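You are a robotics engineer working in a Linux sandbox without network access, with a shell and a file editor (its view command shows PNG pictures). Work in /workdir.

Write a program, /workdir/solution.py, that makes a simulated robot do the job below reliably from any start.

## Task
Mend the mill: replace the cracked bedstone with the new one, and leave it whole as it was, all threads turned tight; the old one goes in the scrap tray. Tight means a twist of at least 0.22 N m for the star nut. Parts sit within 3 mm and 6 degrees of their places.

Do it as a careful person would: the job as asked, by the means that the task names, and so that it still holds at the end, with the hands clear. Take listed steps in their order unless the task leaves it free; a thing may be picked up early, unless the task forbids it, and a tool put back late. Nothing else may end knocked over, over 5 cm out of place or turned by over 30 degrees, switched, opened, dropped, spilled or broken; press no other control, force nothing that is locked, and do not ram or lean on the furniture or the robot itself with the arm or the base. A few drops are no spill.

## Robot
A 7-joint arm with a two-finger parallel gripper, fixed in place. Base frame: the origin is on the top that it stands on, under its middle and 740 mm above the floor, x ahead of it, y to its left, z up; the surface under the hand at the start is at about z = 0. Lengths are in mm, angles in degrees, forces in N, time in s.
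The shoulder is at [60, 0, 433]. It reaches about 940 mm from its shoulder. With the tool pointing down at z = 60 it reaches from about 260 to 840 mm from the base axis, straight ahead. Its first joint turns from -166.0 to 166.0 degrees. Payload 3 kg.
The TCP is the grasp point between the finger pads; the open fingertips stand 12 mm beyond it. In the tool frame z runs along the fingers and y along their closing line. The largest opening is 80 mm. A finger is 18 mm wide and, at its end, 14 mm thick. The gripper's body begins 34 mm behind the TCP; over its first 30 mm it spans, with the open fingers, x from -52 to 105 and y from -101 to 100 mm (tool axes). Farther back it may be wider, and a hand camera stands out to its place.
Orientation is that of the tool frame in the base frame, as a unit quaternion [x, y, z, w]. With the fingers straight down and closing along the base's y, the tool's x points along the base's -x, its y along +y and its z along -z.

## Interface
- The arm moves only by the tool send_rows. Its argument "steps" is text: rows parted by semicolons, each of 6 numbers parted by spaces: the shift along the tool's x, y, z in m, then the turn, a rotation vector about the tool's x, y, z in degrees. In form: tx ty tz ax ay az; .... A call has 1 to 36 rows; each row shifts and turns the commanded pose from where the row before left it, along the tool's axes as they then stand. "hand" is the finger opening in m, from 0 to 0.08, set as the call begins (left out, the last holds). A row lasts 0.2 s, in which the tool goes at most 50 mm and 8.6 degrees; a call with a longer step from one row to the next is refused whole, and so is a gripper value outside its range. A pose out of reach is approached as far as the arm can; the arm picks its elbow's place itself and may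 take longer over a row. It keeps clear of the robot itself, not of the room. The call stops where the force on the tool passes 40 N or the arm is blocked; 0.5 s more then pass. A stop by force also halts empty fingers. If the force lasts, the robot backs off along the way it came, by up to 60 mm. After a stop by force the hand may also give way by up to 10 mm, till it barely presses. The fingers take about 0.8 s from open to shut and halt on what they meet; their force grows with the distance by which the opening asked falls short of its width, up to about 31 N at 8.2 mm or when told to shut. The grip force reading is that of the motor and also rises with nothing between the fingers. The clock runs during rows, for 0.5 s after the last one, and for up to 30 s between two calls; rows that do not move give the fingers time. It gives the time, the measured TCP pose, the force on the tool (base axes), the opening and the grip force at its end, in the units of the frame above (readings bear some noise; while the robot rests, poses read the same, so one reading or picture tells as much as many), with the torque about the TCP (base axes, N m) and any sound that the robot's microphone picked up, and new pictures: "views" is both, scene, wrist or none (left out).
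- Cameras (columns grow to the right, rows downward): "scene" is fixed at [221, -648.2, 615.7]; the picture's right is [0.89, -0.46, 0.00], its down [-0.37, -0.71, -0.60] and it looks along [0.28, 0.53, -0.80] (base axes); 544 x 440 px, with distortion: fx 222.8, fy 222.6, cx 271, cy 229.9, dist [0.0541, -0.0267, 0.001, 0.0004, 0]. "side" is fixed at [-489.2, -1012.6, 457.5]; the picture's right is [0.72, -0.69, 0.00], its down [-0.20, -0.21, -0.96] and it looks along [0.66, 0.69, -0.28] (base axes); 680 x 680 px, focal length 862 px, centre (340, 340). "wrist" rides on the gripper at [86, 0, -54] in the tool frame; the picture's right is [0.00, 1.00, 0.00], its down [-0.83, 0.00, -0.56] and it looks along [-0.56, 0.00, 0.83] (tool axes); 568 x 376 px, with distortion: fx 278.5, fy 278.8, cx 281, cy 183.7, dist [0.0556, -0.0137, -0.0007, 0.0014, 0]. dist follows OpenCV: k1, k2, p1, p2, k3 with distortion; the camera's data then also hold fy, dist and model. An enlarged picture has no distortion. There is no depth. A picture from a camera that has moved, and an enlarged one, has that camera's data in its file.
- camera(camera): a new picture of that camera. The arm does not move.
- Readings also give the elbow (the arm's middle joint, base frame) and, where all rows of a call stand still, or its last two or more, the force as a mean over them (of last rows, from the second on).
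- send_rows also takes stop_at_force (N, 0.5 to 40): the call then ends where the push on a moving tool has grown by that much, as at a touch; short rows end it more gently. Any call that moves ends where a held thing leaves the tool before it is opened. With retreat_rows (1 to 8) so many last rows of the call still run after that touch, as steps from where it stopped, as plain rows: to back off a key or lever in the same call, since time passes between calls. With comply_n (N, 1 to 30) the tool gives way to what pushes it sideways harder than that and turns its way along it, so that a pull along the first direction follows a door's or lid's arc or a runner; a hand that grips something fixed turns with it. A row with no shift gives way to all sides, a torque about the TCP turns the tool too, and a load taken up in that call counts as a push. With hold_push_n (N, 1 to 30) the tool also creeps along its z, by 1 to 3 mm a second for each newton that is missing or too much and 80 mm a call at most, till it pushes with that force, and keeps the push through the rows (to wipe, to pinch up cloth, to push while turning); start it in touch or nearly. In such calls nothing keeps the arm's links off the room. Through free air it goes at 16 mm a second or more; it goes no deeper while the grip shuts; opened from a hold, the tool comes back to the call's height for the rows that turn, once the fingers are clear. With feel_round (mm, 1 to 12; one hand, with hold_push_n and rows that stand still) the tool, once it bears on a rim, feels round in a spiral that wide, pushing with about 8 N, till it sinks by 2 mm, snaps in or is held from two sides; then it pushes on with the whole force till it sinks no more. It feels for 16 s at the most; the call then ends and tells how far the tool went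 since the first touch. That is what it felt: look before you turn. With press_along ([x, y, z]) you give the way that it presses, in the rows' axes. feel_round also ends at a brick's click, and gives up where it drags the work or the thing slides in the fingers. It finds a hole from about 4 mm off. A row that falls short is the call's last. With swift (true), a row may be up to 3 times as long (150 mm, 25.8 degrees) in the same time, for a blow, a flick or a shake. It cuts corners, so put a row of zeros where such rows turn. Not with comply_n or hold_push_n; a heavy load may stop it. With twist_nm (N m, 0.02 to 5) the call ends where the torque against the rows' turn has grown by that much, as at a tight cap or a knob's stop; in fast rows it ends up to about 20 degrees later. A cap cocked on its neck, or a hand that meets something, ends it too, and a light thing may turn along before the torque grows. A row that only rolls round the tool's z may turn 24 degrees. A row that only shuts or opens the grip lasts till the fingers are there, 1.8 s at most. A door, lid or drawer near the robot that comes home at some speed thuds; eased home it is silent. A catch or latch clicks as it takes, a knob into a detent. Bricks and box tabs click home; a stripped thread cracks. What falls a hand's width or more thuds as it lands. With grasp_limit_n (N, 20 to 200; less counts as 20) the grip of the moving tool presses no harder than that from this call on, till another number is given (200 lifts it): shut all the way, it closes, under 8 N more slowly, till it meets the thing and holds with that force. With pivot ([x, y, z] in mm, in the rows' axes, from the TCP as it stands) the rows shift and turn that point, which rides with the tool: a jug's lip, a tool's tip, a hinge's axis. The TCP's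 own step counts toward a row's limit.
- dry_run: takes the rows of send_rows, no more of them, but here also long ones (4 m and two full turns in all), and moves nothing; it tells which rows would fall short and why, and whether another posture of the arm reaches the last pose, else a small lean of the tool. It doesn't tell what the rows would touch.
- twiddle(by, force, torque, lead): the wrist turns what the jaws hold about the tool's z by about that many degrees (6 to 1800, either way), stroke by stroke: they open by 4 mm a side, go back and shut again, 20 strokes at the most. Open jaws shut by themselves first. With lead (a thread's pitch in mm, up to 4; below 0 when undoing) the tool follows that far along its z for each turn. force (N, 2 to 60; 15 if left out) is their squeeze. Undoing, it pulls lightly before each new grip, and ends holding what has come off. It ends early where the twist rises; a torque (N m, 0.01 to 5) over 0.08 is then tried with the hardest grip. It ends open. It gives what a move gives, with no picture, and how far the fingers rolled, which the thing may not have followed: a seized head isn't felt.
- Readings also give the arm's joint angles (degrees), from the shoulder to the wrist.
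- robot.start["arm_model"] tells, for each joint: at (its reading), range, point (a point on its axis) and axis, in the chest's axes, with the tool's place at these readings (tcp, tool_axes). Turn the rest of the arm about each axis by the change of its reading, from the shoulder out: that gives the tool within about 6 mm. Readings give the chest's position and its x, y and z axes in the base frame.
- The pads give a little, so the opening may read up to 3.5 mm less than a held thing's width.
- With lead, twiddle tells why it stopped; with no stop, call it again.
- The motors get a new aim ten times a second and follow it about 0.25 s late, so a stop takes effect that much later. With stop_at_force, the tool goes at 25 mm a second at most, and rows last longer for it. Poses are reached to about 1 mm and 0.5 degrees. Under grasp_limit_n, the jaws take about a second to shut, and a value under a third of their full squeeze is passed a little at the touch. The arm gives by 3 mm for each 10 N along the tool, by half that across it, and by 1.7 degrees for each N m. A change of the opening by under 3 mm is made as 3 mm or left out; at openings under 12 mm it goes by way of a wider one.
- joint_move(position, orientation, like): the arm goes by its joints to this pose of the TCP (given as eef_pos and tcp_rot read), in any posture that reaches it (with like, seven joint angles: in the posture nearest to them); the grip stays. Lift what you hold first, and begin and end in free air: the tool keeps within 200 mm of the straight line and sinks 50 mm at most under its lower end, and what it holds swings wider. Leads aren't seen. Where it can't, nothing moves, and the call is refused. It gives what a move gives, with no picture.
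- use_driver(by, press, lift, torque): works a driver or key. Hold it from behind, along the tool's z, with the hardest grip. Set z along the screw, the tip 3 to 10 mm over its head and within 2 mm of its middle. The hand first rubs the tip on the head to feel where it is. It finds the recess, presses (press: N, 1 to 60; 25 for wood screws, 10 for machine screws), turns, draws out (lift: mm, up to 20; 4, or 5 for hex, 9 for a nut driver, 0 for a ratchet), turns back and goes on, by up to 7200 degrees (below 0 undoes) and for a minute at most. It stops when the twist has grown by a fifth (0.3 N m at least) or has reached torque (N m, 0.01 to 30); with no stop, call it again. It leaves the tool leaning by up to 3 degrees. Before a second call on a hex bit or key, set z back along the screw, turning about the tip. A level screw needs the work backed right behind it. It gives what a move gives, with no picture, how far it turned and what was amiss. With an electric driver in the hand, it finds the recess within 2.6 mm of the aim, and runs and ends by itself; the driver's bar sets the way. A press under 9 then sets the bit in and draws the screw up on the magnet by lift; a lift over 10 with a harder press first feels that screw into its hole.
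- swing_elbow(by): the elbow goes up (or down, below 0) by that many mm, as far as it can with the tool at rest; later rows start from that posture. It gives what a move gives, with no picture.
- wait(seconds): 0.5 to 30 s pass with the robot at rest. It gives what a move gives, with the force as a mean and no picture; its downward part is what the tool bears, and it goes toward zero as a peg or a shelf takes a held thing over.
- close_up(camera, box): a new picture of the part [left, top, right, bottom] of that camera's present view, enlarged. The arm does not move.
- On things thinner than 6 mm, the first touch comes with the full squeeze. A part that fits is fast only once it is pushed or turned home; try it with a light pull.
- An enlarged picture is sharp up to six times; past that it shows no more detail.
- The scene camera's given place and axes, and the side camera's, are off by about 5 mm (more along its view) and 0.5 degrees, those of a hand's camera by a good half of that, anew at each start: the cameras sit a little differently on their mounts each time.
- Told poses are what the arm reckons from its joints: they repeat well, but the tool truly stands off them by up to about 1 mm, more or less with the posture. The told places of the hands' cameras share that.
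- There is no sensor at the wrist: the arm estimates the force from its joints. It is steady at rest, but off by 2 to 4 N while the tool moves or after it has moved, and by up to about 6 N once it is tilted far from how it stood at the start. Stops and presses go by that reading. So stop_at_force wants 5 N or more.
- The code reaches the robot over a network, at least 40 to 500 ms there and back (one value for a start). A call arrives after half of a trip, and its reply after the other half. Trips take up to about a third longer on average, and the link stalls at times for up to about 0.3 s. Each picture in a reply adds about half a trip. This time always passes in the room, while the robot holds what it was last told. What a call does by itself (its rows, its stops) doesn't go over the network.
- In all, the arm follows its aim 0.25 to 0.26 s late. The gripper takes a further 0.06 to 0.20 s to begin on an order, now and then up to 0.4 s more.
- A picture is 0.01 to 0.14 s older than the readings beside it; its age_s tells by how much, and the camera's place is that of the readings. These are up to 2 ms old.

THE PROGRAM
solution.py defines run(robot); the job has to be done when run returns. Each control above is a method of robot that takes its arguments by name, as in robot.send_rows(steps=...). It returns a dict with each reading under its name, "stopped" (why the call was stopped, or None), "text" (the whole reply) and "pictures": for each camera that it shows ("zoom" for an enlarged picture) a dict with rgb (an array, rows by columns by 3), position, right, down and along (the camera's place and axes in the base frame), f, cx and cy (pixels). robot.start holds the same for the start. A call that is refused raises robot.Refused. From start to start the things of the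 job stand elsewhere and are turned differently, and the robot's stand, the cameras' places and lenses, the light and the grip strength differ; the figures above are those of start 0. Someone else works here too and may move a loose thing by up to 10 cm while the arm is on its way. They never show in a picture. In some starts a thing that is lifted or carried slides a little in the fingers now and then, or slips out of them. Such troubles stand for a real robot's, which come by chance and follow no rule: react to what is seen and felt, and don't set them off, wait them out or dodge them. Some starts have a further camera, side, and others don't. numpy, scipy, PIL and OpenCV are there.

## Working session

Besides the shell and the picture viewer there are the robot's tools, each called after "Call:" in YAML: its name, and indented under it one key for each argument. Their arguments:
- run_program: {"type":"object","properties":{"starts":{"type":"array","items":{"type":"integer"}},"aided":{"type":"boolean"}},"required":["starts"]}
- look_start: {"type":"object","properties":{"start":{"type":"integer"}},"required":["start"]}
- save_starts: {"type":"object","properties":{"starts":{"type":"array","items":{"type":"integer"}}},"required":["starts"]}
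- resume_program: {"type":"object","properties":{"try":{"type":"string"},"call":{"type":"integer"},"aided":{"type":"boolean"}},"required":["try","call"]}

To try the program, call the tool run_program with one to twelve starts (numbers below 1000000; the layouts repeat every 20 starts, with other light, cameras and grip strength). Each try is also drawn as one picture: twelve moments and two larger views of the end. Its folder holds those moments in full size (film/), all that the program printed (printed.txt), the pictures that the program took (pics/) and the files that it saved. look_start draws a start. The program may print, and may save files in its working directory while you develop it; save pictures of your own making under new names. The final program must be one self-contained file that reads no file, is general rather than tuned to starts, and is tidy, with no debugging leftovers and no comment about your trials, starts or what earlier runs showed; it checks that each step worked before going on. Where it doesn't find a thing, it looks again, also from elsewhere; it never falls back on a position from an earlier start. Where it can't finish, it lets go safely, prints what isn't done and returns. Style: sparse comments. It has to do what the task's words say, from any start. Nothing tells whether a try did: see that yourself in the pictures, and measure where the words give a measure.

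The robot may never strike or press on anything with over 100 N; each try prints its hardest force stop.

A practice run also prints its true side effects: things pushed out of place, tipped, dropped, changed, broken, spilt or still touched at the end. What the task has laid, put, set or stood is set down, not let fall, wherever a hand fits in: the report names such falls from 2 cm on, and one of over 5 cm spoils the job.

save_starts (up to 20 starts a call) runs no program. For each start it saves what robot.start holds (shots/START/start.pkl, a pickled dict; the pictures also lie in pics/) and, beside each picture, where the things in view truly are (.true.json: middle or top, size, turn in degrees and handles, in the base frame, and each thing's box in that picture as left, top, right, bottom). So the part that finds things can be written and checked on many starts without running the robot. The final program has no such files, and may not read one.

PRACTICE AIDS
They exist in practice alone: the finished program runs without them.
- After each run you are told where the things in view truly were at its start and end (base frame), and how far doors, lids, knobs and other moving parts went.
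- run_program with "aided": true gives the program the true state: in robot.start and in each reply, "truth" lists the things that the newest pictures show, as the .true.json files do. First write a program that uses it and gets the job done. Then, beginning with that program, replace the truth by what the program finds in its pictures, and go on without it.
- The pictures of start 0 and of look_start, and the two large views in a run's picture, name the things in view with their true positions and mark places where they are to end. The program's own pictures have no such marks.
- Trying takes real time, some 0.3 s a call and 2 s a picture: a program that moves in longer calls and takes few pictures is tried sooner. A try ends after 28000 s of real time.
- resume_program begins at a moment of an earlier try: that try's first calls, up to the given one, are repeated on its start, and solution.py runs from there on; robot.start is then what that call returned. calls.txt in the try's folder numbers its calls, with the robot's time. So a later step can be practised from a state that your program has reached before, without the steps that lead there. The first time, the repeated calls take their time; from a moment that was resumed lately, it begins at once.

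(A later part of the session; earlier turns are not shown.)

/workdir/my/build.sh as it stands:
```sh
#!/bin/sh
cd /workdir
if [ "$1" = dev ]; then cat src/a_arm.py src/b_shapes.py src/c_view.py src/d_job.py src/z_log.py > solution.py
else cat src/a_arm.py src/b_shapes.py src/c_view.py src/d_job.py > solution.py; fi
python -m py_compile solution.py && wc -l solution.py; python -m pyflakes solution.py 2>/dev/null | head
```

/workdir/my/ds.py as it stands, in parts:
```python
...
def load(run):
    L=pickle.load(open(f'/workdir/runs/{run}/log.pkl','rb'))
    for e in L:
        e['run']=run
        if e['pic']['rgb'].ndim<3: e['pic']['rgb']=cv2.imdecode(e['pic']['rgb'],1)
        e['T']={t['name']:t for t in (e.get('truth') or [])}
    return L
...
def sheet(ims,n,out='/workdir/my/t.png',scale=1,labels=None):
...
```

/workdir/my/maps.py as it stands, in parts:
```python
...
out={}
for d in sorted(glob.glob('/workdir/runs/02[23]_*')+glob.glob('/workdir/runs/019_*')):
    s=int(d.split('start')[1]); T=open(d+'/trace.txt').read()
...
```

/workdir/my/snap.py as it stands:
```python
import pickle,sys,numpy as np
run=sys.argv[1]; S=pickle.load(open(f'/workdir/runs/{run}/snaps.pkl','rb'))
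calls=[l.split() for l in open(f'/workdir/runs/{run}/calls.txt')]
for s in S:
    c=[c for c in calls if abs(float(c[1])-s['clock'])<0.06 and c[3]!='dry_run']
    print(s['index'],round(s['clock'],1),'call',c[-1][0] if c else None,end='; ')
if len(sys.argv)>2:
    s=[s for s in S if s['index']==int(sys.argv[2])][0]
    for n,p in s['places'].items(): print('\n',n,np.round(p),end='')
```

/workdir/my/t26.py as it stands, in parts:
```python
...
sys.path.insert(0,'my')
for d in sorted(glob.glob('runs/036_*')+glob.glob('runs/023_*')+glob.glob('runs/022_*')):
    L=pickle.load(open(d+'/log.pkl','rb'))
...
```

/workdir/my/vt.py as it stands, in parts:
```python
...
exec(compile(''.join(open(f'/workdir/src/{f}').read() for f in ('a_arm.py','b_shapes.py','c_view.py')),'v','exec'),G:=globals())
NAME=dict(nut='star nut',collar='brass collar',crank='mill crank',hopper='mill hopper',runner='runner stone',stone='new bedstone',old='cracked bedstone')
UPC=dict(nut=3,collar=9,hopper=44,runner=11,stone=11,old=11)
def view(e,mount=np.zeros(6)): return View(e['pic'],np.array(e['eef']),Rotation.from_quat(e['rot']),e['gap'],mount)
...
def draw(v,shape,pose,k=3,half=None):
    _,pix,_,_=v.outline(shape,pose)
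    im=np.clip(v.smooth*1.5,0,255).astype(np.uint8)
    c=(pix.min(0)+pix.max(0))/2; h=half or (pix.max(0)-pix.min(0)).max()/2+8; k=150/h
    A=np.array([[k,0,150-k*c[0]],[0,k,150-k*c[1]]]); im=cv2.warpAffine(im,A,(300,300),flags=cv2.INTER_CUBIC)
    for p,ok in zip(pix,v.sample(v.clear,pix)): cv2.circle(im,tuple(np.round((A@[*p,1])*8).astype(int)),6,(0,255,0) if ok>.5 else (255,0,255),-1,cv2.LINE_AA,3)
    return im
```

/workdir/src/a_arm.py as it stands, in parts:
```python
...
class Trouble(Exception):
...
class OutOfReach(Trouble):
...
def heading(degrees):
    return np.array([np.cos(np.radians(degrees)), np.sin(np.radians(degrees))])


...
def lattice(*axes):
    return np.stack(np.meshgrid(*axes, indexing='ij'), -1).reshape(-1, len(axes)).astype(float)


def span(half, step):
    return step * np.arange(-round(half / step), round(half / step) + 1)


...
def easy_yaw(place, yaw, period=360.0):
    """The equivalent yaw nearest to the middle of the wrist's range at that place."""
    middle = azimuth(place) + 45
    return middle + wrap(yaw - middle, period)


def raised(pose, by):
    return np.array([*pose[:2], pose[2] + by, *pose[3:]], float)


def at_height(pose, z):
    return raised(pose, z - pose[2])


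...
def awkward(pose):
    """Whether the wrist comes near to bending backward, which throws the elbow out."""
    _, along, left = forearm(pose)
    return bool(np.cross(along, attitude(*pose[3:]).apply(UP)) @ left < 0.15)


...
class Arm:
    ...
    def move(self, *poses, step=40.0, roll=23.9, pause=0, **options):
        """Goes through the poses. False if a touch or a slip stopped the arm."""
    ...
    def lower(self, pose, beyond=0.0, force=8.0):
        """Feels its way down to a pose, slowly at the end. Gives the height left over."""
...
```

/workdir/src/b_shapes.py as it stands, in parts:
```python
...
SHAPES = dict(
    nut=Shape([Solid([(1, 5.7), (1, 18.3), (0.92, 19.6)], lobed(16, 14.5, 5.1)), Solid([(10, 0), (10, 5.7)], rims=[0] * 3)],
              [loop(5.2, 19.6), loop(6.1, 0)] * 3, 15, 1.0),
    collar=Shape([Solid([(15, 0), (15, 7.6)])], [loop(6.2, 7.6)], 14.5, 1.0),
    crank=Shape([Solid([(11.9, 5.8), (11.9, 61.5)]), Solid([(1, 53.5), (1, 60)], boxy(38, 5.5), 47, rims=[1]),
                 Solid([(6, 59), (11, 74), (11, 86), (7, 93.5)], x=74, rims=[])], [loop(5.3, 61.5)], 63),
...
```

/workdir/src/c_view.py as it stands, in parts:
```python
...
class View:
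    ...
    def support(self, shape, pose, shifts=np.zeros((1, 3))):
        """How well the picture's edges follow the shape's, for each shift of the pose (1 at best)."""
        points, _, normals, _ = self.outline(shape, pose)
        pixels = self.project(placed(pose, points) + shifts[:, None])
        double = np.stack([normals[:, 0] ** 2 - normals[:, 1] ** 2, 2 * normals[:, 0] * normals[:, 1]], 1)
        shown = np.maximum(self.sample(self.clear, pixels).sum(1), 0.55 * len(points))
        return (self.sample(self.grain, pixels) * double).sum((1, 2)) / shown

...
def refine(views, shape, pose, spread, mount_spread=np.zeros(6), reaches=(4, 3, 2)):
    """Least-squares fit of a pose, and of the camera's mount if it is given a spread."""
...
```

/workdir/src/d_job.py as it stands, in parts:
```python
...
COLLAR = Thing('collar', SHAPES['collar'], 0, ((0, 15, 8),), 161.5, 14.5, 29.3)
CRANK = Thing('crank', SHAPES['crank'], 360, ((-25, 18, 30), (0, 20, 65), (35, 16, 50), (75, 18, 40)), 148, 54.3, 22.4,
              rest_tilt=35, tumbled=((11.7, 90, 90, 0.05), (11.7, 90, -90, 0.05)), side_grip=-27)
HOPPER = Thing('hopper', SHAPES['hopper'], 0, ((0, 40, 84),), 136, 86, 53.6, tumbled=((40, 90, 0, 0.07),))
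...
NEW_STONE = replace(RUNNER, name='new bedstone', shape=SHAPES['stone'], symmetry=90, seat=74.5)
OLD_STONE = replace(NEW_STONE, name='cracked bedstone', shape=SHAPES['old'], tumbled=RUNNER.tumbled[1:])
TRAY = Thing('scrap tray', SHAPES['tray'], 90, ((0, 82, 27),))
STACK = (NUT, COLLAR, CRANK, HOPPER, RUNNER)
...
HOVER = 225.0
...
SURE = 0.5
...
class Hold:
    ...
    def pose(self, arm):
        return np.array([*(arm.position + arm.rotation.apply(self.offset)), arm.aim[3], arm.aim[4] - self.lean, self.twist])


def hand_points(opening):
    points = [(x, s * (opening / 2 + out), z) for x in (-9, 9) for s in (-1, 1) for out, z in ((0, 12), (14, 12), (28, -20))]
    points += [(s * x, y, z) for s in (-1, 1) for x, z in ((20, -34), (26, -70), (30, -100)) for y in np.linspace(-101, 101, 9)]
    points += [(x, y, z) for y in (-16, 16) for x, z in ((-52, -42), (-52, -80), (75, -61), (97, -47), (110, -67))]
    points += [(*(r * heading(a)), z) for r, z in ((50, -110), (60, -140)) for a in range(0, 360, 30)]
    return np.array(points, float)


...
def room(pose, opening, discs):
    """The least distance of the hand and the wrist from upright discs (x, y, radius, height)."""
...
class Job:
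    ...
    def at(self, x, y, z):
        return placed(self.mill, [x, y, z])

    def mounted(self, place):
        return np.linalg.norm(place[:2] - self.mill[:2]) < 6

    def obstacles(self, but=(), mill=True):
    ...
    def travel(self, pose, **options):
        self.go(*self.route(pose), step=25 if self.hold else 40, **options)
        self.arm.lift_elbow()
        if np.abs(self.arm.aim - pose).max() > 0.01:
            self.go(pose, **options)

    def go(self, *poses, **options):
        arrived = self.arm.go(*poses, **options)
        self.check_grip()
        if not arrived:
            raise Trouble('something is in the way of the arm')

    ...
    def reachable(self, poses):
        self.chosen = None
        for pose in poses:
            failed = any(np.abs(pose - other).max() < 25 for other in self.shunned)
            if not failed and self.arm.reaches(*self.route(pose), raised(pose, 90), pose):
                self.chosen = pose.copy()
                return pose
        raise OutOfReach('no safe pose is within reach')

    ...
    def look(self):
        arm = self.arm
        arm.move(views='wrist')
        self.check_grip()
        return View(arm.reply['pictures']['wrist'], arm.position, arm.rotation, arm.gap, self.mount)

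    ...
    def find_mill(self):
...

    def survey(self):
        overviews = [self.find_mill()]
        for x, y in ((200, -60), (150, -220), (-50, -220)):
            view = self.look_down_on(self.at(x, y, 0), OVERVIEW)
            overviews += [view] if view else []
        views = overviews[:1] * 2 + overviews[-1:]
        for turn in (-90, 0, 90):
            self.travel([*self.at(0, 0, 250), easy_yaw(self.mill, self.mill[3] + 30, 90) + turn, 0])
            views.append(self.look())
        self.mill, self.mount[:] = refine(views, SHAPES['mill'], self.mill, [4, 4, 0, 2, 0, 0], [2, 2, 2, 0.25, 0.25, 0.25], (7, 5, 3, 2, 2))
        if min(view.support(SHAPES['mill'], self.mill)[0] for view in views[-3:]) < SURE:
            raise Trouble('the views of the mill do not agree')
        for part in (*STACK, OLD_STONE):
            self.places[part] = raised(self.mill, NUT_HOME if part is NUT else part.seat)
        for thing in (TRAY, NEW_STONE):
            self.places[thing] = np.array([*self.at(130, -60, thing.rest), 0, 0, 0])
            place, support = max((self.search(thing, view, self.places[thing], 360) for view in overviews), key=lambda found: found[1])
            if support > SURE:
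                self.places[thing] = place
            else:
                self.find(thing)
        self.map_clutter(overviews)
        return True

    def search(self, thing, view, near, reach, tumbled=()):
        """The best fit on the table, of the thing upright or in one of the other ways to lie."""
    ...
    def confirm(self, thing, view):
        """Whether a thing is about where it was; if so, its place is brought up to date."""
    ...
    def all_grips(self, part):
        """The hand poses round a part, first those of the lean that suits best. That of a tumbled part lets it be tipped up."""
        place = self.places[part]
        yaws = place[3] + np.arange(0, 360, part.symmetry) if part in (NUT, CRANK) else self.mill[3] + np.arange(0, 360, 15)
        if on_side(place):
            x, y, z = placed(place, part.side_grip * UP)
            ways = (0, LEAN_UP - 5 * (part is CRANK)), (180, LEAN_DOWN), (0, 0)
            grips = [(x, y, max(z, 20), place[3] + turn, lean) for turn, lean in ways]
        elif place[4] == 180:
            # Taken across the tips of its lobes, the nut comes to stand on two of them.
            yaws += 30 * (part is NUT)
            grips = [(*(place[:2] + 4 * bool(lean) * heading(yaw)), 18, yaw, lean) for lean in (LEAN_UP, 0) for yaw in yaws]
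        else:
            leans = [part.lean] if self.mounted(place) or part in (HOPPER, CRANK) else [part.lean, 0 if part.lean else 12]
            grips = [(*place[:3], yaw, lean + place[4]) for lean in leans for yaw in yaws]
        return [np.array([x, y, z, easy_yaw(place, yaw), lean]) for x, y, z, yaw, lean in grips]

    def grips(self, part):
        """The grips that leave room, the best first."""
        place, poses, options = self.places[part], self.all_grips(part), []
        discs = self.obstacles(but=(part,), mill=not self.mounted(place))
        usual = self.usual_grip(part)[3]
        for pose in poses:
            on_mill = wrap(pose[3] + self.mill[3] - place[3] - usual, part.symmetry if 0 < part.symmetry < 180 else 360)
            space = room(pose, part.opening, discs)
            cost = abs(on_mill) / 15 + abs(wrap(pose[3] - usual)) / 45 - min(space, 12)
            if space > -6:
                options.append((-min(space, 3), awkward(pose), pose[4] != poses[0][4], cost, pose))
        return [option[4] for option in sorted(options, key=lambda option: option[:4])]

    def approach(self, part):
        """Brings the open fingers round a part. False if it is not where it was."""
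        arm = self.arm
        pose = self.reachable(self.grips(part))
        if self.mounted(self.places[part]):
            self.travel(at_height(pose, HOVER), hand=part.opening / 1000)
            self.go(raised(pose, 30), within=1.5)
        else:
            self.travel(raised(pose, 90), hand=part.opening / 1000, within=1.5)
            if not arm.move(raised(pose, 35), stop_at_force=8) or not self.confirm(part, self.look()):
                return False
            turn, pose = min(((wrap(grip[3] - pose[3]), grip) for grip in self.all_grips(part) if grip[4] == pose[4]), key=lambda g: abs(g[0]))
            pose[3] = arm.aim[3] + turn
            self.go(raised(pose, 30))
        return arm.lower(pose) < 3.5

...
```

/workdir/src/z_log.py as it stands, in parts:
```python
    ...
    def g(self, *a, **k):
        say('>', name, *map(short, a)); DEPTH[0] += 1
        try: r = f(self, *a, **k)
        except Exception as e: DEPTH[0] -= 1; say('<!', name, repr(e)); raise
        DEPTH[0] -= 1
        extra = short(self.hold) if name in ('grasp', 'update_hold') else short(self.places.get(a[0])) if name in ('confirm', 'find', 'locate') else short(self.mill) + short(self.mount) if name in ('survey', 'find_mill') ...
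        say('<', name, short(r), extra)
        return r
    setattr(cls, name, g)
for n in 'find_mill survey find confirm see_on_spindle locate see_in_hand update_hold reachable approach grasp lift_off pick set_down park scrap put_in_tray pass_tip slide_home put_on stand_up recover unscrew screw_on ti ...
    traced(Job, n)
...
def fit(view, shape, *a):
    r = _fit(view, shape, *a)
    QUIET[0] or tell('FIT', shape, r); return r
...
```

```bash
cd /workdir; sed -n 1,60p runs/036_start206/trace.txt | grep -v "^ *PIC" | cut -c1-160 | head -48; cat > my/t27.py <<'E'
exec(open('/workdir/my/vt.py').read())
L=ds.load('036_start206'); ims=[]
idx=[i for i,e in enumerate(L) if e['tag'] in('survey','look_down_on')][:7]
mount=L[idx[-1]+1]['mount']
for i in [idx[0]]+idx[-4:]:
    v=view(L[i],mount); ims.append(draw(v,SHAPES['mill'],np.array([548.2,160.6,0,0.1,0,0])))
ds.sheet(ims,3,scale=1.4)
E
python my/t27.py
```

```text
> survey
  > find_mill
    1s views [462.9,235.0,360.1,0.1,0.1] e [0.1,-0.1,0.0] F [0.0,0.0,0.0] Tz 0.01 gap 79.9 sw 0 
    SEARCH mill [549.8,162.0,0.0,0.5,0.0,0.0] support 0.79 ERR [-0.2,4.0,-92.0] yaw 0.5 true tilt 0
    4s hand [462.9,235.0,420.0,0.1,0.1] e [-0.5,-0.2,0.9] F [-0.7,0.7,-1.2] Tz -0.12 gap 79.9 sw 1 
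    6s step [549.8,162.0,420.0,18.3,20.0] e [0.6,-0.8,-0.2] F [-2.1,0.7,1.5] Tz 0.17 gap 79.9 sw 1 
    7s views [549.8,162.0,420.0,18.3,20.0] e [0.2,-0.4,-0.3] F [-2.1,0.7,1.4] Tz 0.26 gap 79.9 sw 1 
    FIT mill [548.4,162.6,0.0,0.4,0.0,0.0] support 0.85 ERR [-1.6,4.6,-92.0] yaw 0.4 true tilt 0
    FIT crank [550.3,159.0,148.0,2.6,0.0,0.0] support 0.39 ERR [0.3,2.7,0.0] yaw 2.6 true tilt 0
  < find_mill . [548.4,162.6,0.0,0.4,0.0,0.0][0.0,0.0,0.0,0.0,0.0,0.0]
  9s step [742.3,103.1,420.0,8.6,20.0] e [-0.1,-0.4,-0.1] F [-0.4,0.4,1.6] Tz -0.08 gap 79.9 sw 5 
  10s views [742.3,103.1,420.0,8.6,20.0] e [-0.3,-0.3,-0.3] F [-0.5,0.0,1.5] Tz -0.06 gap 79.9 sw 5 
  12s step [700.0,-56.3,420.0,-5.0,20.0] e [0.2,-0.8,0.2] F [-2.3,1.0,1.3] Tz 0.11 gap 79.9 sw 6 
  13s views [700.0,-56.3,420.0,-5.0,20.0] e [0.4,0.0,0.2] F [-2.4,1.1,1.3] Tz 0.13 gap 79.9 sw 7 
  15s step [500.0,-57.7,420.0,-7.5,20.0] e [-0.9,-0.7,-0.2] F [0.3,-0.1,-0.5] Tz -0.11 gap 79.9 sw 1 
  16s views [500.0,-57.7,420.0,-7.5,20.0] e [-0.4,-0.7,-0.2] F [0.4,0.0,-0.6] Tz -0.11 gap 79.9 sw 1 
  18s step [548.4,162.6,250.0,-59.6,0.0] e [-0.0,-0.1,0.0] F [-0.5,-1.2,1.3] Tz 0.03 gap 79.9 sw 0 
  19s views [548.4,162.6,250.0,-59.6,0.0] e [-0.1,-0.5,0.4] F [-0.7,-1.4,1.2] Tz 0.0 gap 79.9 sw 0 
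  21s step [548.4,162.6,250.0,30.4,0.0] e [-0.3,0.1,0.2] F [-0.4,0.9,0.8] Tz -0.04 gap 79.9 sw 2 
  22s views [548.4,162.6,250.0,30.4,0.0] e [-0.3,0.1,0.3] F [-0.4,0.9,0.7] Tz -0.04 gap 79.9 sw 2 
  24s step [548.4,162.6,250.0,120.4,0.0] e [-0.4,-0.2,0.3] F [0.5,-0.1,1.1] Tz -0.14 gap 79.9 sw 4 
  25s views [548.4,162.6,250.0,120.4,0.0] e [-0.3,-0.4,0.2] F [0.3,-0.3,1.1] Tz -0.25 gap 79.9 sw 4 
  SEARCH tray [856.7,143.5,0.0,0.0,0.0,0.0] support 0.86 ERR [-3.3,5.5,-13.0] yaw 0.0 true tilt 0
  SEARCH tray [857.8,143.4,0.0,-0.1,0.0,0.0] support 0.89 ERR [-2.2,5.4,-13.0] yaw -0.1 true tilt 0
  SEARCH tray [858.1,141.5,0.0,-0.7,0.0,0.0] support 0.91 ERR [-1.9,3.5,-13.0] yaw -0.7 true tilt 0
  SEARCH tray [717.9,371.5,0.0,-7.7,0.0,0.0] support 0.48 ERR [-142.1,233.5,-13.0] yaw -7.7 true tilt 0
  SEARCH stone [678.8,8.1,20.0,40.2,0.0,0.0] support 0.77 ERR [-2.2,4.1,0.0] yaw 0.2 true tilt 0
  SEARCH stone [679.6,7.6,20.0,37.3,0.0,0.0] support 0.85 ERR [-1.4,3.6,0.0] yaw -2.7 true tilt 0
  SEARCH stone [679.8,7.8,20.0,45.6,0.0,0.0] support 0.84 ERR [-1.2,3.8,0.0] yaw 5.6 true tilt 0
  SEARCH stone [678.8,7.8,20.0,38.7,0.0,0.0] support 0.79 ERR [-2.2,3.8,0.0] yaw -1.3 true tilt 0
< survey True [548.2,160.6,0.0,0.1,0.0,0.0][-2.1,-1.2,5.6,-0.0,-0.0,0.3]
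> take_off star nut
  > unscrew
    > see_on_spindle star nut
      37s step [548.2,160.6,225.0,0.1,0.0] e [-0.1,-0.4,-0.8] F [0.1,0.7,0.1] Tz -0.08 gap 79.9 sw 0 
      38s views [548.2,160.6,225.0,0.1,0.0] e [-0.0,-0.7,-0.7] F [-0.2,0.7,0.3] Tz -0.07 gap 79.9 sw 0 
      FIT nut [548.7,160.5,169.2,0.2,0.0,0.0] support 0.68 ERR [-1.3,2.5,0.2] yaw 0.2 true tilt 0
    < see_on_spindle [548.2,160.6,169.2,0.2,0.0,0.0] 
    40s step,hand [548.2,160.6,225.0,-59.8,0.0] e [-0.1,-0.3,-0.3] F [0.7,0.4,-1.0] Tz -0.01 gap 59.9 sw 2 
    41s hand [548.2,160.6,200.0,-59.8,0.0] e [-0.3,-0.1,-0.8] F [-0.1,-0.3,1.6] Tz 0.1 gap 59.9 sw 3 
    42s stop_at_force [548.2,160.6,175.5,-59.8,0.0] e [-0.3,-0.5,-0.1] F [-1.2,-0.9,2.9] Tz 0.06 gap 59.9 sw 3 
    44s step,stop_at_force [548.2,160.6,169.5,-59.8,0.0] e [-0.0,-0.3,-0.3] F [-0.7,0.4,1.8] Tz -0.12 gap 59.9 sw 3 
    45s pause,hand [548.2,160.6,169.5,-59.8,0.0] e [-0.1,-0.3,-0.3] F [-0.6,0.3,1.8] Tz -0.14 gap 50.0 sw 3 
    46s move [548.2,160.6,169.5,-59.8,0.0] e [-0.1,-0.3,-0.3] F [-0.6,0.4,1.8] Tz -0.14 gap 50.0 sw 3 
    48s pause,hand [548.2,160.6,169.5,-59.8,0.0] e [-0.2,-0.4,-0.3] F [-0.6,0.3,1.9] Tz -0.14 gap 35.5 sw 3 
    51s move [548.2,160.6,170.5,180.2,0.0] e [3.7,-2.8,-0.7] F [10.1,-6.4,-1.5] Tz -0.03 gap 35.5 sw 21 
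    53s pause,hand [548.2,160.6,170.5,180.2,0.0] e [3.7,-2.8,-0.7] F [-0.7,-0.4,1.1] Tz -0.04 gap 49.6 sw 21 
    55s move [548.2,160.6,170.5,-59.8,0.0] e [0.3,-0.4,0.1] F [-0.1,-0.1,0.2] Tz -0.15 gap 49.6 sw 3 
```

View /workdir/my/t.png

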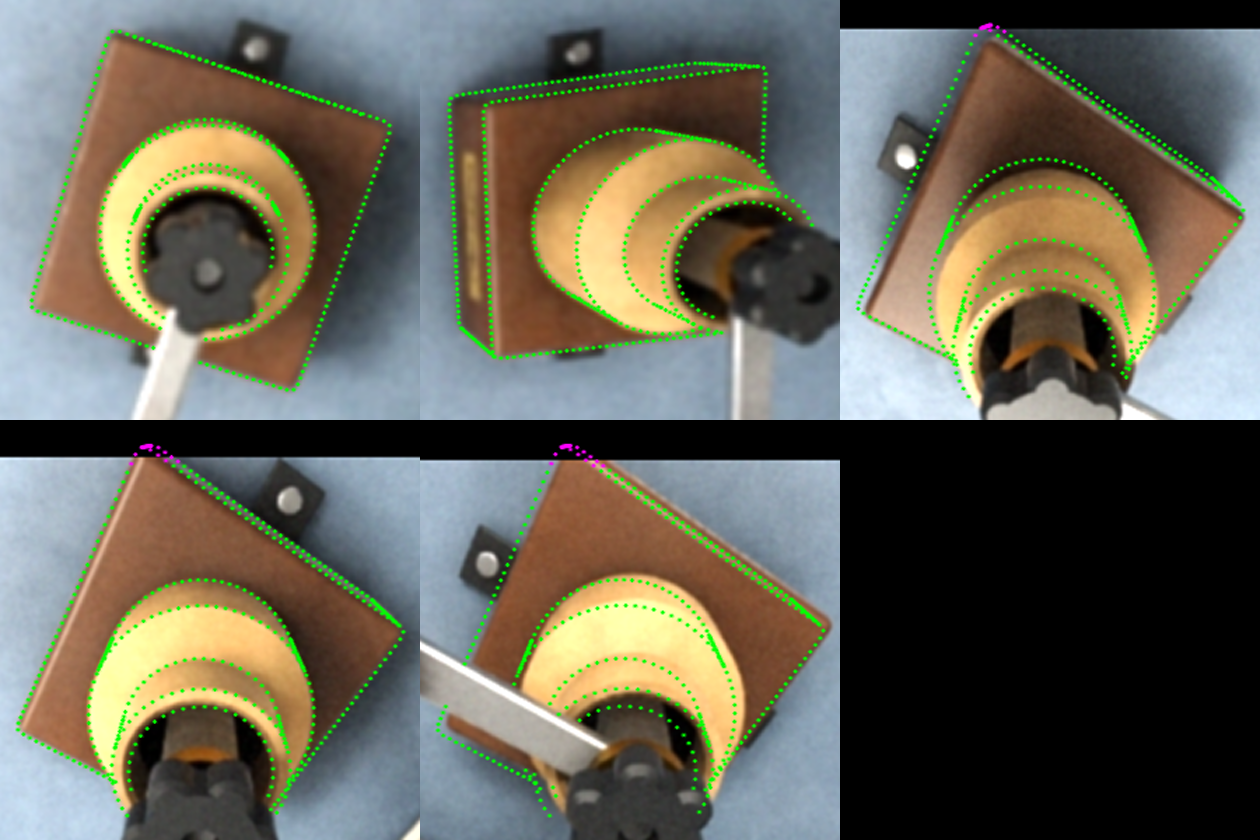

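```bash
cd /workdir; cat > my/t28.py <<'E'
exec(open('/workdir/my/vt.py').read())
import glob,re
from multiprocessing import Pool
def one(d):
    L=ds.load(d[5:]); T=open(d+'/trace.txt').read()
    t=[x for e in L for x in (e['truth'] or []) if x['name']=='mill hopper'][0]
    m=re.search(r'< find_mill \. (\[.*?\])',T)
    if not m: return ''
    mill=np.array(eval(m[1]))
    close=[i for i,e in enumerate(L) if e['tag']=='survey'][:3]; over=[i for i in range(close[0]) if L[i]['tag']=='look_down_on'][-4:]
    mount=np.zeros(6); S=SHAPES['mill']
    views=[view(L[i],mount) for i in [over[0],over[0],over[-1]]+close]
    a,am=refine(views,S,mill,[4,4,0,2,0,0],[2,2,2,.25,.25,.25],(7,5,3,2,2)); mount[:]=am
    sa=min(v.support(S,a)[0] for v in views[-3:]); mount[:]=0
    shifts=lattice(span(16,1),span(16,1),[0])
    fits=[fit(v,S,mill,shifts,[[0,0,0]],[3,3,0,1,0,0]) for v in views[-3:]]
    mill=(fits[0][0]+fits[2][0])/2
    mount[:3]=np.mean([v.told_axes@(mill-f[0])[:3] for v,f in zip(views[-3:],fits)],0); m0=mount.copy()
    b,bm=refine(views,S,mill,[4,4,0,2,0,0],[2,2,2,.25,.25,.25],(7,5,3,2,2)); mount[:]=bm
    sb=min(v.support(S,b)[0] for v in views[-3:])
    c=t['centre'][:2]
    return f"{d[5:8]} {d[14:]} old {np.round(a[:2]-c,1)} {sa:.2f} seed {np.round(mill[:2]-c,1)} {min(f[1] for f in fits):.2f} new {np.round(b[:2]-c,1)} {sb:.2f} {bm.round(1)}"
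with Pool(4) as p: print('\n'.join(p.map(one,sorted(glob.glob('runs/036_*')+glob.glob('runs/022_*')+glob.glob('runs/019_*')))))
E
nproc; time python my/t28.py
```

```text
2
019 100 old [-0.4  0.5] 0.76 seed [-0.4  0.5] 0.75 new [-0.4  0.5] 0.76 [-4.  -2.3 -4.4  0.1 -0.1  0.3]
019 101 old [-0.2 -0.6] 0.79 seed [-0.2 -0.6] 0.80 new [-0.2 -0.6] 0.79 [-0.1 -4.   0.1  0.4 -0.2  0.1]
019 102 old [ 0.  -0.1] 0.77 seed [-0.   0.1] 0.78 new [ 0.  -0.1] 0.77 [-1.2 -2.4 -0.8  0.3  0.3  0.1]
019 104 old [ 0.3 -0.1] 0.78 seed [0.1 0.2] 0.77 new [ 0.3 -0.1] 0.78 [ 0.1 -3.2  3.6 -0.  -0.   0.1]
019 105 old [ 0.7 -0.2] 0.80 seed [0.8 0.2] 0.78 new [ 0.7 -0.2] 0.80 [ 1.9 -2.3  5.1  0.1  0.1 -0.1]
019 106 old [ 1.  -0.2] 0.82 seed [ 0.9 -0.1] 0.81 new [ 1.  -0.2] 0.82 [ 1.1  1.7 -1.2  0.4  0.4  0.1]
019 107 old [ 0.1 -0. ] 0.80 seed [0.1 0.2] 0.80 new [0.1 0. ] 0.80 [-2.7  1.6  5.2  0.1 -0.1  0.2]
019 109 old [-0.3 -0.1] 0.77 seed [-0.2 -0.1] 0.76 new [-0.3 -0.1] 0.77 [-0.3 -2.1  1.6 -0.1  0.2 -0.4]
019 110 old [-0.2  0.6] 0.81 seed [-0.1  0.7] 0.81 new [-0.2  0.6] 0.81 [ 0.9  0.5  2.7  0.3 -0.1 -0.4]
019 114 old [0.  0.3] 0.79 seed [0.  0.4] 0.80 new [0.1 0.3] 0.79 [-3.3  1.   1.2  0.3 -0.2  0.4]
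019 115 old [-1.2 -0.2] 0.76 seed [-1.  -0.3] 0.74 new [-1.2 -0.2] 0.76 [ 0.8  1.3 -4.2  0.1 -0.5  0. ]
019 116 old [-0.9 -0.6] 0.79 seed [-0.8 -0.4] 0.79 new [-0.9 -0.6] 0.79 [ 2.  -1.9  3.  -0.  -0.3  0. ]
022 115 old [-1.3 -0.3] 0.75 seed [-1.2 -0.4] 0.73 new [-1.3 -0.3] 0.75 [ 0.8  1.2 -4.3  0.1 -0.5 -0. ]
022 123 old [-0.3  0.4] 0.76 seed [-0.4  0.3] 0.75 new [-0.3  0.4] 0.76 [-1.6 -1.   1.4 -0.1  0.2 -0. ]
022 124 old [ 0. -0.] 0.79 seed [0.1 0.1] 0.79 new [ 0. -0.] 0.79 [ 1.3  0.7  1.6  0.2 -0.5  0.1]
022 128 old [ 0.8 -0.1] 0.78 seed [0.9 0.1] 0.79 new [ 0.8 -0.1] 0.78 [-0.8 -2.   2.9  0.1 -0.6  0.3]
022 131 old [-0.2  0. ] 0.70 seed [-0.3  0. ] 0.70 new [-0.2  0. ] 0.70 [ 0.7 -3.1  0.4 -0.  -0.  -0.2]
022 132 old [0.1 0.6] 0.78 seed [0.  0.9] 0.77 new [0.1 0.6] 0.78 [ 0.7 -0.6  3.8  0.5 -0.1 -0.3]
022 133 old [ 0.6 -0.9] 0.73 seed [ 0.5 -0.8] 0.72 new [ 0.6 -0.9] 0.73 [-0.8  0.2 -3.7  0.6  0.1  0.1]
022 134 old [0.8 0.1] 0.78 seed [0.7 0.1] 0.78 new [0.8 0.1] 0.78 [ 3.8 -0.4 -0.8  0.3  0.1 -0.1]
022 136 old [-0.2 -1.2] 0.75 seed [-0.2 -1. ] 0.75 new [-0.2 -1.2] 0.75 [-0.8 -1.2 -1.5  0.   0.   0.3]
022 137 old [-0.8  0.1] 0.76 seed [-0.9  0.1] 0.77 new [-0.8  0.1] 0.76 [ 2.7  1.   1.3  0.5  0.1 -0.2]
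022 138 old [-0.2  0.6] 0.79 seed [-0.   0.8] 0.79 new [-0.2  0.6] 0.79 [ 3.9 -1.   4.3  0.1 -0.2  0.1]
022 139 old [0.4 0.7] 0.79 seed [0.4 0.8] 0.79 new [0.4 0.7] 0.79 [-0.4 -0.5 -1.3  0.5  0.1  0.2]
036 200 old [-0.3 -0.4] 0.78 seed [-0.2 -0.4] 0.78 new [-0.3 -0.4] 0.78 [ 0.  -1.3  1.6  0.5 -0.1  0.1]
036 201 old [-0.1  0.8] 0.73 seed [-0.1  0.7] 0.73 new [-0.1  0.8] 0.73 [-0.2 -1.5 -4.2  0.2 -0.1  0.2]
036 202 old [-0.2 -0.8] 0.75 seed [-0.2 -0.8] 0.75 new [-0.2 -0.8] 0.75 [-0.1 -1.1 -3.7  0.2 -0.1  0.3]
036 203 old [-0.3  1.3] 0.74 seed [-0.3  1.3] 0.74 new [-0.3  1.3] 0.74 [-2.9  2.2  1.8  0.1 -0.   0.2]
036 204 old [-0.4 -0.6] 0.80 seed [-0.4 -0.6] 0.81 new [-0.4 -0.6] 0.80 [ 0.4 -1.2 -1.   0.3 -0.3  0.3]
036 205 old [0.2 0.3] 0.79 seed [0.7 0.3] 0.76 new [0.2 0.3] 0.79 [ 2.8 -2.   7.8 -0.  -0.  -0.3]
036 206 old [-1.7  2.7] 0.57 seed [-1.2  0.2] 0.74 new [-1.1 -0.1] 0.77 [-4.6 -1.8  4.3  0.   0.   0. ]
036 207 old [0.3 0.3] 0.76 seed [0.4 0.2] 0.72 new [0.3 0.3] 0.76 [ 2.1  0.3 -6.7  0.2  0.   0. ]
036 208 old [0.4 0.3] 0.81 seed [0.5 1.1] 0.79 new [0.4 0.3] 0.81 [-1.5 -1.6  5.1  0.1 -0.4 -0.1]
036 209 old [-0.7  0.3] 0.80 seed [-0.7  0.2] 0.80 new [-0.7  0.3] 0.80 [-0.8  1.2 -1.2 -0.1 -0.2 -0.1]
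036 210 old [-0.1 -0.6] 0.78 seed [-0.3 -0.5] 0.78 new [-0.1 -0.6] 0.78 [-3.3 -2.  -1.1  0.5 -0.1  0.1]
036 211 old [0.  0.1] 0.75 seed [-0.   0.2] 0.73 new [0.  0.1] 0.75 [-1.4 -2.4  0.5  0.2 -0.6  0.1]
real	1m28.844s
user	2m53.606s
sys	0m2.503s
```

```bash
cd /workdir; python - <<'E'
s=open('src/d_job.py').read()
old=s[s.index("        views = overviews[:1] * 2 + overviews[-1:]"):s.index("        for part in (*STACK, OLD_STONE):")]
new='''        if not self.calibrate(overviews[:1] * 2 + overviews[-1:]):
            return False
'''
s=s.replace(old,new)
s=s.replace('''    def survey(self):
        overviews = [self.find_mill()]
''','''    def calibrate(self, overviews):
        """Fits the mill's place and the camera's mount together to views from three sides. False if these do not agree."""
        shape, views = SHAPES['mill'], []
        for turn in (-90, 0, 90):
            self.travel([*self.at(0, 0, 250), easy_yaw(self.mill, self.mill[3] + 30, 90) + turn, 0])
            views.append(self.look())
        shifts = lattice(span(16, 1), span(16, 1), [0])
        poses, supports = zip(*(fit(view, shape, self.mill, shifts, [[0, 0, 0]], [3, 3, 0, 1, 0, 0]) for view in views))
        middle = (poses[0] + poses[2]) / 2
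        self.mount[:3] = np.mean([view.told_axes @ (middle - pose)[:3] for view, pose in zip(views, poses)], 0)
        self.mill, self.mount[:] = refine(overviews + views, shape, middle, [4, 4, 0, 2, 0, 0], [2, 2, 2, 0.25, 0.25, 0.25], (7, 5, 3, 2, 2))
        return all(view.support(shape, self.mill)[0] > max(SURE, 0.88 * alone) for view, alone in zip(views, supports))

    def survey(self):
        self.mount[:] = 0
        overviews = [self.find_mill()]
''')
open('src/d_job.py','w').write(s)
s=open('src/z_log.py').read()
s=s.replace("'find_mill survey find","'find_mill calibrate survey find")
open('src/z_log.py','w').write(s)
E
cat > my/t29.py <<'E'
import glob,re
for d in sorted(glob.glob('runs/019_*')+glob.glob('runs/02[23]_*')+glob.glob('runs/036_*')):
    L=open(d+'/trace.txt').read().split('\n'); g=None; step=''
    for i,l in enumerate(L):
        m=re.match(r' *> (take_off|refit|scrap)',l)
        if m: step=m[1]
        m=re.match(r' *> grasp (.*)',l)
        if m: part=m[1]; g=None; first=True; hold=None
        m=re.match(r' *(\d+)s (\S+) (\[.*?\]) .* gap (\S+)',l)
        if m and 'part' in dir():
            p=eval(m[3]); t=int(m[1])
            if first: g=(t,p); first=False; done=False
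            if g and not done and float(m[4])<16:
                print(d[5:8],d[14:],step,part,'SLIP after',t-g[0],'s from z',g[1][2],'at z',p[2],'dxy',round(((p[0]-g[1][0])**2+(p[1]-g[1][1])**2)**.5),'gap',m[4],'stop' if 'left the' in l else ''); done=True
        m=re.match(r' *< (grasp|update_hold) None Hold\((\[.*?\]),(\S+),(\S+)\)',l)
        if m:
            h=(eval(m[2]),float(m[3]),float(m[4]))
            if m[1]=='grasp': hold=h
            elif hold and (abs(h[0][2]-hold[0][2])>3 or abs(h[0][0]-hold[0][0])>3 or abs(h[1]-hold[1])>3):
                print(d[5:8],d[14:],step,part,'   slide',round(h[0][0]-hold[0][0],1),round(h[0][2]-hold[0][2],1),round(h[1]-hold[1],1)); hold=h
E
python my/t29.py
```

```text
019 104 take_off star nut    slide 1.7 4.3 -0.3
019 104 take_off crank    slide -0.8 4.3 -4.6
019 104 refit star nut SLIP after 5 s from z 13.0 at z 204.1 dxy 1 gap 0.0 stop
019 107 take_off collar SLIP after 4 s from z 160.0 at z 224.9 dxy 87 gap 0.0 stop
019 107 take_off crank    slide -0.6 0.7 -3.1
019 107 take_off hopper    slide 0.6 3.7 0.3
019 107 take_off runner stone SLIP after 10 s from z 92.5 at z 108.2 dxy 340 gap 2.8 stop
019 109 take_off hopper SLIP after 3 s from z 136.0 at z 206.7 dxy 0 gap 9.2 stop
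019 109 refit runner stone SLIP after 6 s from z 20.0 at z 226.3 dxy 125 gap 2.8 stop
019 115 take_off collar SLIP after 4 s from z 160.0 at z 224.4 dxy 183 gap 0.0 stop
019 115 take_off crank    slide -1.0 0.4 -4.8
019 115 scrap cracked bedstone    slide -2.8 4.8 0.4
022 115 refit runner stone    slide -3.4 3.5 0.6
022 123 scrap cracked bedstone SLIP after 2 s from z 74.5 at z 142.7 dxy 1 gap 9.8 stop
022 124 take_off star nut    slide 2.1 3.3 -1.1
022 124 refit new bedstone SLIP after 3 s from z 20.0 at z 80.8 dxy 0 gap 1.2 stop
022 124 refit new bedstone    slide -3.1 3.2 0.9
022 124 refit hopper SLIP after 5 s from z 86.0 at z 268.6 dxy 8 gap 0.0 stop
022 128 scrap cracked bedstone    slide -0.6 3.3 0.8
022 133 take_off star nut    slide 1.7 11.5 -0.5
022 134 scrap cracked bedstone    slide -5.0 5.1 -0.1
022 136 take_off crank    slide -0.1 0.4 -4.4
022 136 refit star nut    slide 0.2 3.8 -1.5
022 137 take_off star nut SLIP after 12 s from z 179.5 at z 226.1 dxy 185 gap 0.0 stop
022 137 take_off hopper    slide -0.4 3.8 0.5
022 137 take_off runner stone SLIP after 4 s from z 92.5 at z 158.4 dxy 1 gap 14.2 stop
022 138 take_off hopper    slide -0.2 4.0 0.1
022 138 refit crank    slide -1.8 1.0 -8.6
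022 138 refit star nut SLIP after 4 s from z 15.0 at z 145.8 dxy 1 gap 0.0 stop
022 138 refit star nut SLIP after 6 s from z 15.0 at z 225.2 dxy 146 gap 0.0 stop
022 138 refit star nut SLIP after 5 s from z 15.0 at z 171.6 dxy 0 gap 0.0 stop
022 138 refit star nut    slide 7.4 -3.5 -5.6
022 138 refit star nut    slide 3.5 -2.1 -9.4
023 133 take_off collar SLIP after 3 s from z 161.5 at z 204.4 dxy 1 gap 0.0 stop
023 133 scrap cracked bedstone    slide -4.7 5.3 1.4
023 133 refit runner stone SLIP after 5 s from z 20.0 at z 77.7 dxy 1 gap 0.0 stop
023 133 refit star nut SLIP after 6 s from z 15.0 at z 79.4 dxy 1 gap 0.0 stop
023 134 refit new bedstone    slide -8.4 8.6 -0.7
036 200 refit crank SLIP after 5 s from z 54.3 at z 205.6 dxy 1 gap 0.0 stop
036 201 scrap cracked bedstone    slide -3.7 3.9 1.3
036 201 refit hopper SLIP after 5 s from z 86.0 at z 280.0 dxy 3 gap 4.8 stop
036 202 scrap cracked bedstone    slide -2.2 3.1 0.3
036 203 refit hopper SLIP after 6 s from z 86.0 at z 281.1 dxy 59 gap 0.0 stop
036 204 scrap cracked bedstone    slide -1.6 4.4 0.4
036 206 take_off star nut    slide 3.4 -1.0 -2.7
036 206 take_off runner stone    slide 1.0 -3.5 -1.4
036 206 scrap cracked bedstone    slide -7.1 4.9 -0.9
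036 206 refit new bedstone    slide -6.3 4.8 0.1
036 206 refit new bedstone    slide 0.3 0.0 3.5
036 206 refit new bedstone    slide -0.5 0.7 -3.9
036 209 take_off star nut    slide 1.8 3.3 -0.5
036 209 take_off hopper    slide 0.1 4.0 -0.0
036 209 refit collar SLIP after 4 s from z 14.5 at z 67.6 dxy 1 gap 0.0 stop
036 209 refit star nut    slide -0.3 4.9 -0.2
036 210 take_off star nut    slide 3.1 0.3 -0.1
036 210 take_off collar SLIP after 5 s from z 161.5 at z 224.7 dxy 130 gap 0.0 stop
036 210 refit hopper SLIP after 6 s from z 86.0 at z 222.4 dxy 1 gap 12.0 stop
```

```bash
cd /workdir; f=runs/036_start210/trace.txt; n=$(grep -n "> refit collar" $f | head -1 | cut -d: -f1); sed -n "$n,\$p" $f | cut -c1-230; python my/snap.py 036_start210 11; ls runs/036_start210/film
```

```text
> refit collar
  > pick collar
    > approach collar
      > reachable ([597.0,84.5,14.5,-74.9,12.0],[597.0,84.5,14.5,0.1,12.0],[597.0,84.5,14.5,135.1,0.0],[597.0,84.5,14.5,-74.9,0.0],[597.0,84.5,14.5,105.1,0.0],[597.0,84.5,14.5,120.1,0.0],[597.0,84.5,14.5,150.1,0.0])
      < reachable [597.0,84.5,14.5,-74.9,12.0] 
      539s step,hand [597.0,84.5,225.0,-74.9,12.0] e [0.2,-1.0,0.8] F [0.4,0.7,-1.6] Tz 0.02 gap 53.5 sw 4 
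      541s hand [597.2,84.9,109.1,-74.8,12.6] e [0.0,0.0,0.0] F [0.3,0.1,1.4] Tz 0.05 gap 53.5 sw 5 stopped in row 4: the force on the tool passed its limit at 
    <! approach Trouble('something is in the way of the arm')
  <! pick Trouble('something is in the way of the arm')
<! refit Trouble('something is in the way of the arm')
> let_go
  542s pause,hand [597.2,84.9,109.1,-74.8,12.6] e [0.0,0.0,0.0] F [0.2,0.2,0.7] Tz 0.05 gap 73.5 sw 5 
  550s stop_at_force [597.2,84.9,275.0,-74.8,12.6] e [0.1,0.3,0.4] F [1.7,0.3,-0.3] Tz -0.08 gap 73.5 sw 3 
< let_go None 
0 0.0 call None; 1 24.8 call 20; 2 164.1 call 81; 3 186.8 call 98; 4 219.8 call 119; 5 252.4 call 140; 6 285.3 call 161; 7 330.6 call 187; 8 381.0 call 213; 9 422.6 call 239; 10 493.0 call 284; 11 535.2 call 310; 
 star nut [611. -36.  15. -44.   0.   0.]
 collar [597.  84.  14. -22.   0.   0.]
 crank [500. 157. 148.  -0.   0.   0.]
 hopper [500. 157. 136.   0.   0.   0.]
 runner stone [500. 157.  92.  -0.   0.   0.]
 cracked bedstone [809. 137.  24. 315.   0.   0.]
 scrap tray [811. 139.   0.  -1.   0.   0.]
 new bedstone [500. 157.  74.  90.   0.   0.]00_0s.png
01_24s.png
02_55s.png
03_82s.png
04_110s.png
05_140s.png
06_189s.png
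07_238s.png
08_296s.png
09_365s.png
10_453s.png
11_550s.png
```

View /workdir/runs/036_start210/film.png

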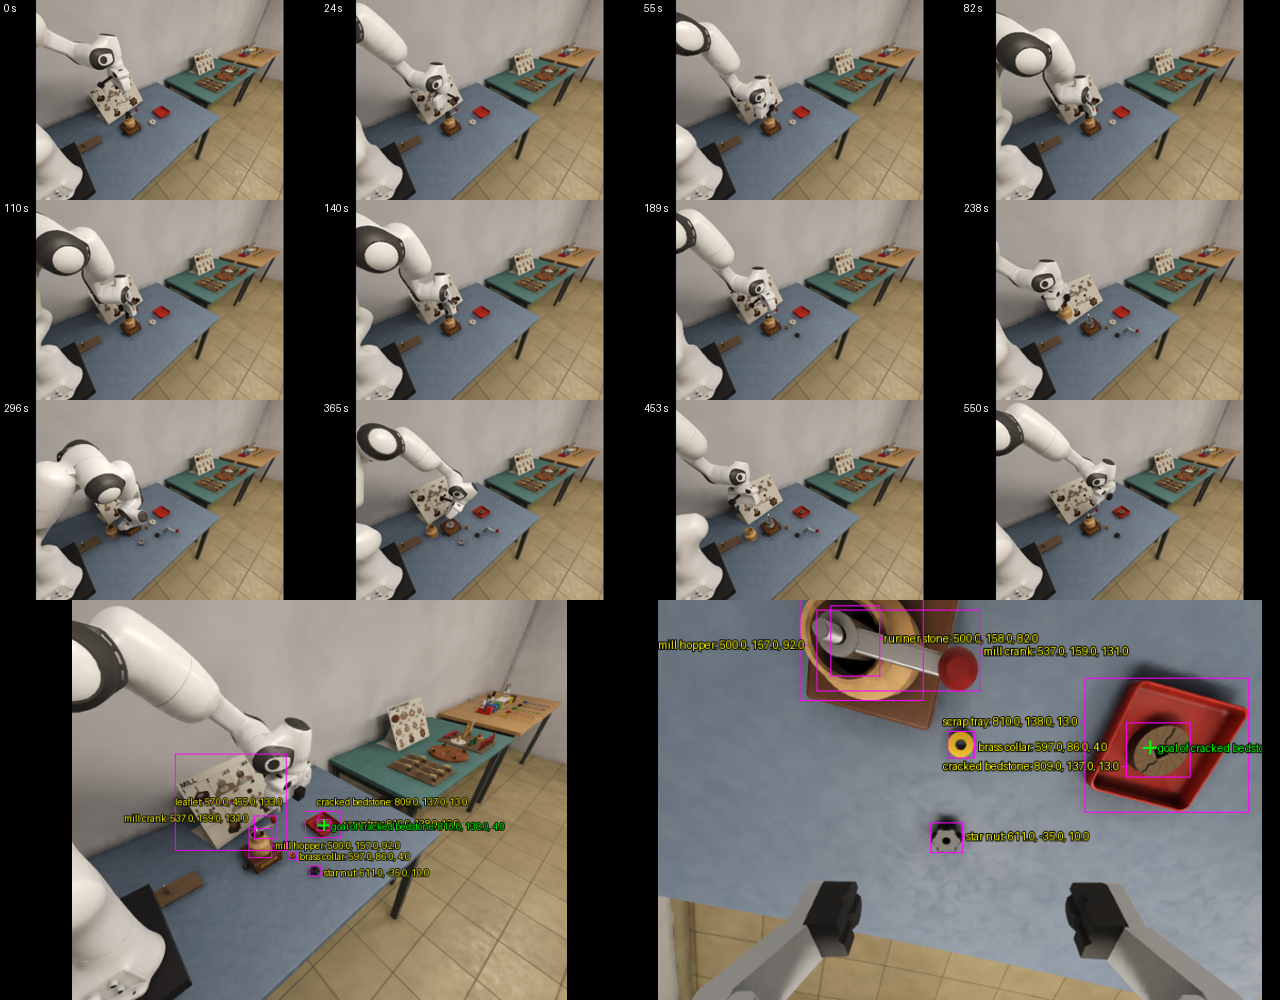

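```bash
cd /workdir; python - <<'E'
s=open('src/d_job.py').read()
def rep(a,b):
    global s
    assert s.count(a)==1,(s.count(a),a)
    s=s.replace(a,b)
rep("""    points += [(s * x, y, z) for s in (-1, 1) for x, z in ((20, -34), (26, -70), (30, -100)) for y in np.linspace(-101, 101, 9)]
    points += [(x, y, z) for y in (-16, 16) for x, z in ((-52, -42), (-52, -80), (75, -61), (97, -47), (110, -67))]
    points += [(*(r * heading(a)), z) for r, z in ((50, -110), (60, -140)) for a in range(0, 360, 30)]
""","""    points += [(s * x, y, z) for s in (-1, 1) for x, z in ((20, -34), (26, -70), (30, -100)) for y in np.linspace(-101, 101, 13)]
    points += [(0, y, -34) for y in np.linspace(-101, 101, 13)]
    points += [(x, y, z) for y in (-16, 0, 16) for x, z in ((-52, -42), (-52, -80), (-36, -42), (45, -62), (60, -62), (75, -61), (97, -47), (110, -67))]
    points += [(*(r * heading(a)), z) for r, z in ((50, -110), (60, -140)) for a in range(0, 360, 20)]
""")
rep("""            leans = [part.lean] if self.mounted(place) or part in (HOPPER, CRANK) else [part.lean, 0 if part.lean else 12]
""","""            others = () if self.mounted(place) or part is CRANK else (0,) if part.lean else (12, -12, 22, -20)
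            leans = [part.lean, *others]
""")
rep("""options.append((-min(space, 3), awkward(pose), pose[4] != poses[0][4], cost, pose))""",
    """options.append((-min(space, 6), awkward(pose), abs(pose[4] - poses[0][4]), cost, pose))""")
rep("""            self.travel(raised(pose, 90), hand=part.opening / 1000, within=1.5)
            if not arm.move(raised(pose, 35), stop_at_force=8) or not self.confirm(part, self.look()):
                return False
""","""            cramped = room(pose, part.opening, self.obstacles(but=(part, TRAY))) < 12
            self.travel(at_height(pose, HOVER) if cramped else raised(pose, 90), hand=part.opening / 1000, within=1.5)
            if arm.lower(raised(pose, 35)) > 3.5:
                self.shunned.append(self.chosen)
                return False
            if not self.confirm(part, self.look()):
                return False
""")
rep("""            self.go(pose, **options)
""","""            self.go(pose, step=25, **options)
""")
rep("""            raise Trouble('something is in the way of the arm')""","""            raise OutOfReach('something is in the way of the arm')""")
open('src/d_job.py','w').write(s)
E
cat > my/t30.py <<'E'
import pickle,time
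exec(''.join(open(f'/workdir/src/{f}').read() for f in ('a_arm.py','b_shapes.py','c_view.py','d_job.py')))
T={t.name:t for t in (*STACK,OLD_STONE,NEW_STONE,TRAY)}
def job(run,i):
    s=[s for s in pickle.load(open(f'runs/{run}/snaps.pkl','rb')) if s['index']==i][0]
    j=Job.__new__(Job); j.mill=s['mill']; j.clutter=s['clutter']; j.places={T[n]:p for n,p in s['places'].items()}; return j
if __name__=='__main__':
    j=job('036_start210',11); t=time.time()
    for p in j.grips(COLLAR)[:6]: print(p.round(),round(room(p,COLLAR.opening,j.obstacles(but=(COLLAR,))),1))
    print(time.time()-t, room(np.array([597.0,84.5,14.5,-74.9,12.0]),53,j.obstacles(but=(COLLAR,))))
E
python my/t30.py
```

```text
[597.  84.  14. 120. -12.] 7.0
[597.  84.  14. 135. -12.] 7.0
[597.  84.  14. 150. -12.] 6.1
[597.  84.  14. 120. -20.] 13.4
[597.  84.  14. 135. -20.] 14.7
[597.  84.  14. 150. -20.] 12.4
0.4779658317565918 -4.722017170790167
```

```bash
cd /workdir; python - <<'E'
s=open('src/d_job.py').read()
def rep(a,b):
    global s
    assert s.count(a)==1,(s.count(a),a)
    s=s.replace(a,b)
rep("options.append((-min(space, 6), awkward","options.append((-min(space, 3 if part.lean else 9), awkward")
rep("failed = any(np.abs(pose - other).max() < 25 for other in self.shunned)","failed = any(np.all(np.abs(pose - other) < [25, 25, 25, 20, 6]) for other in self.shunned)")
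open('src/d_job.py','w').write(s)
E
my/build.sh dev
```

```text
1390 solution.py
```

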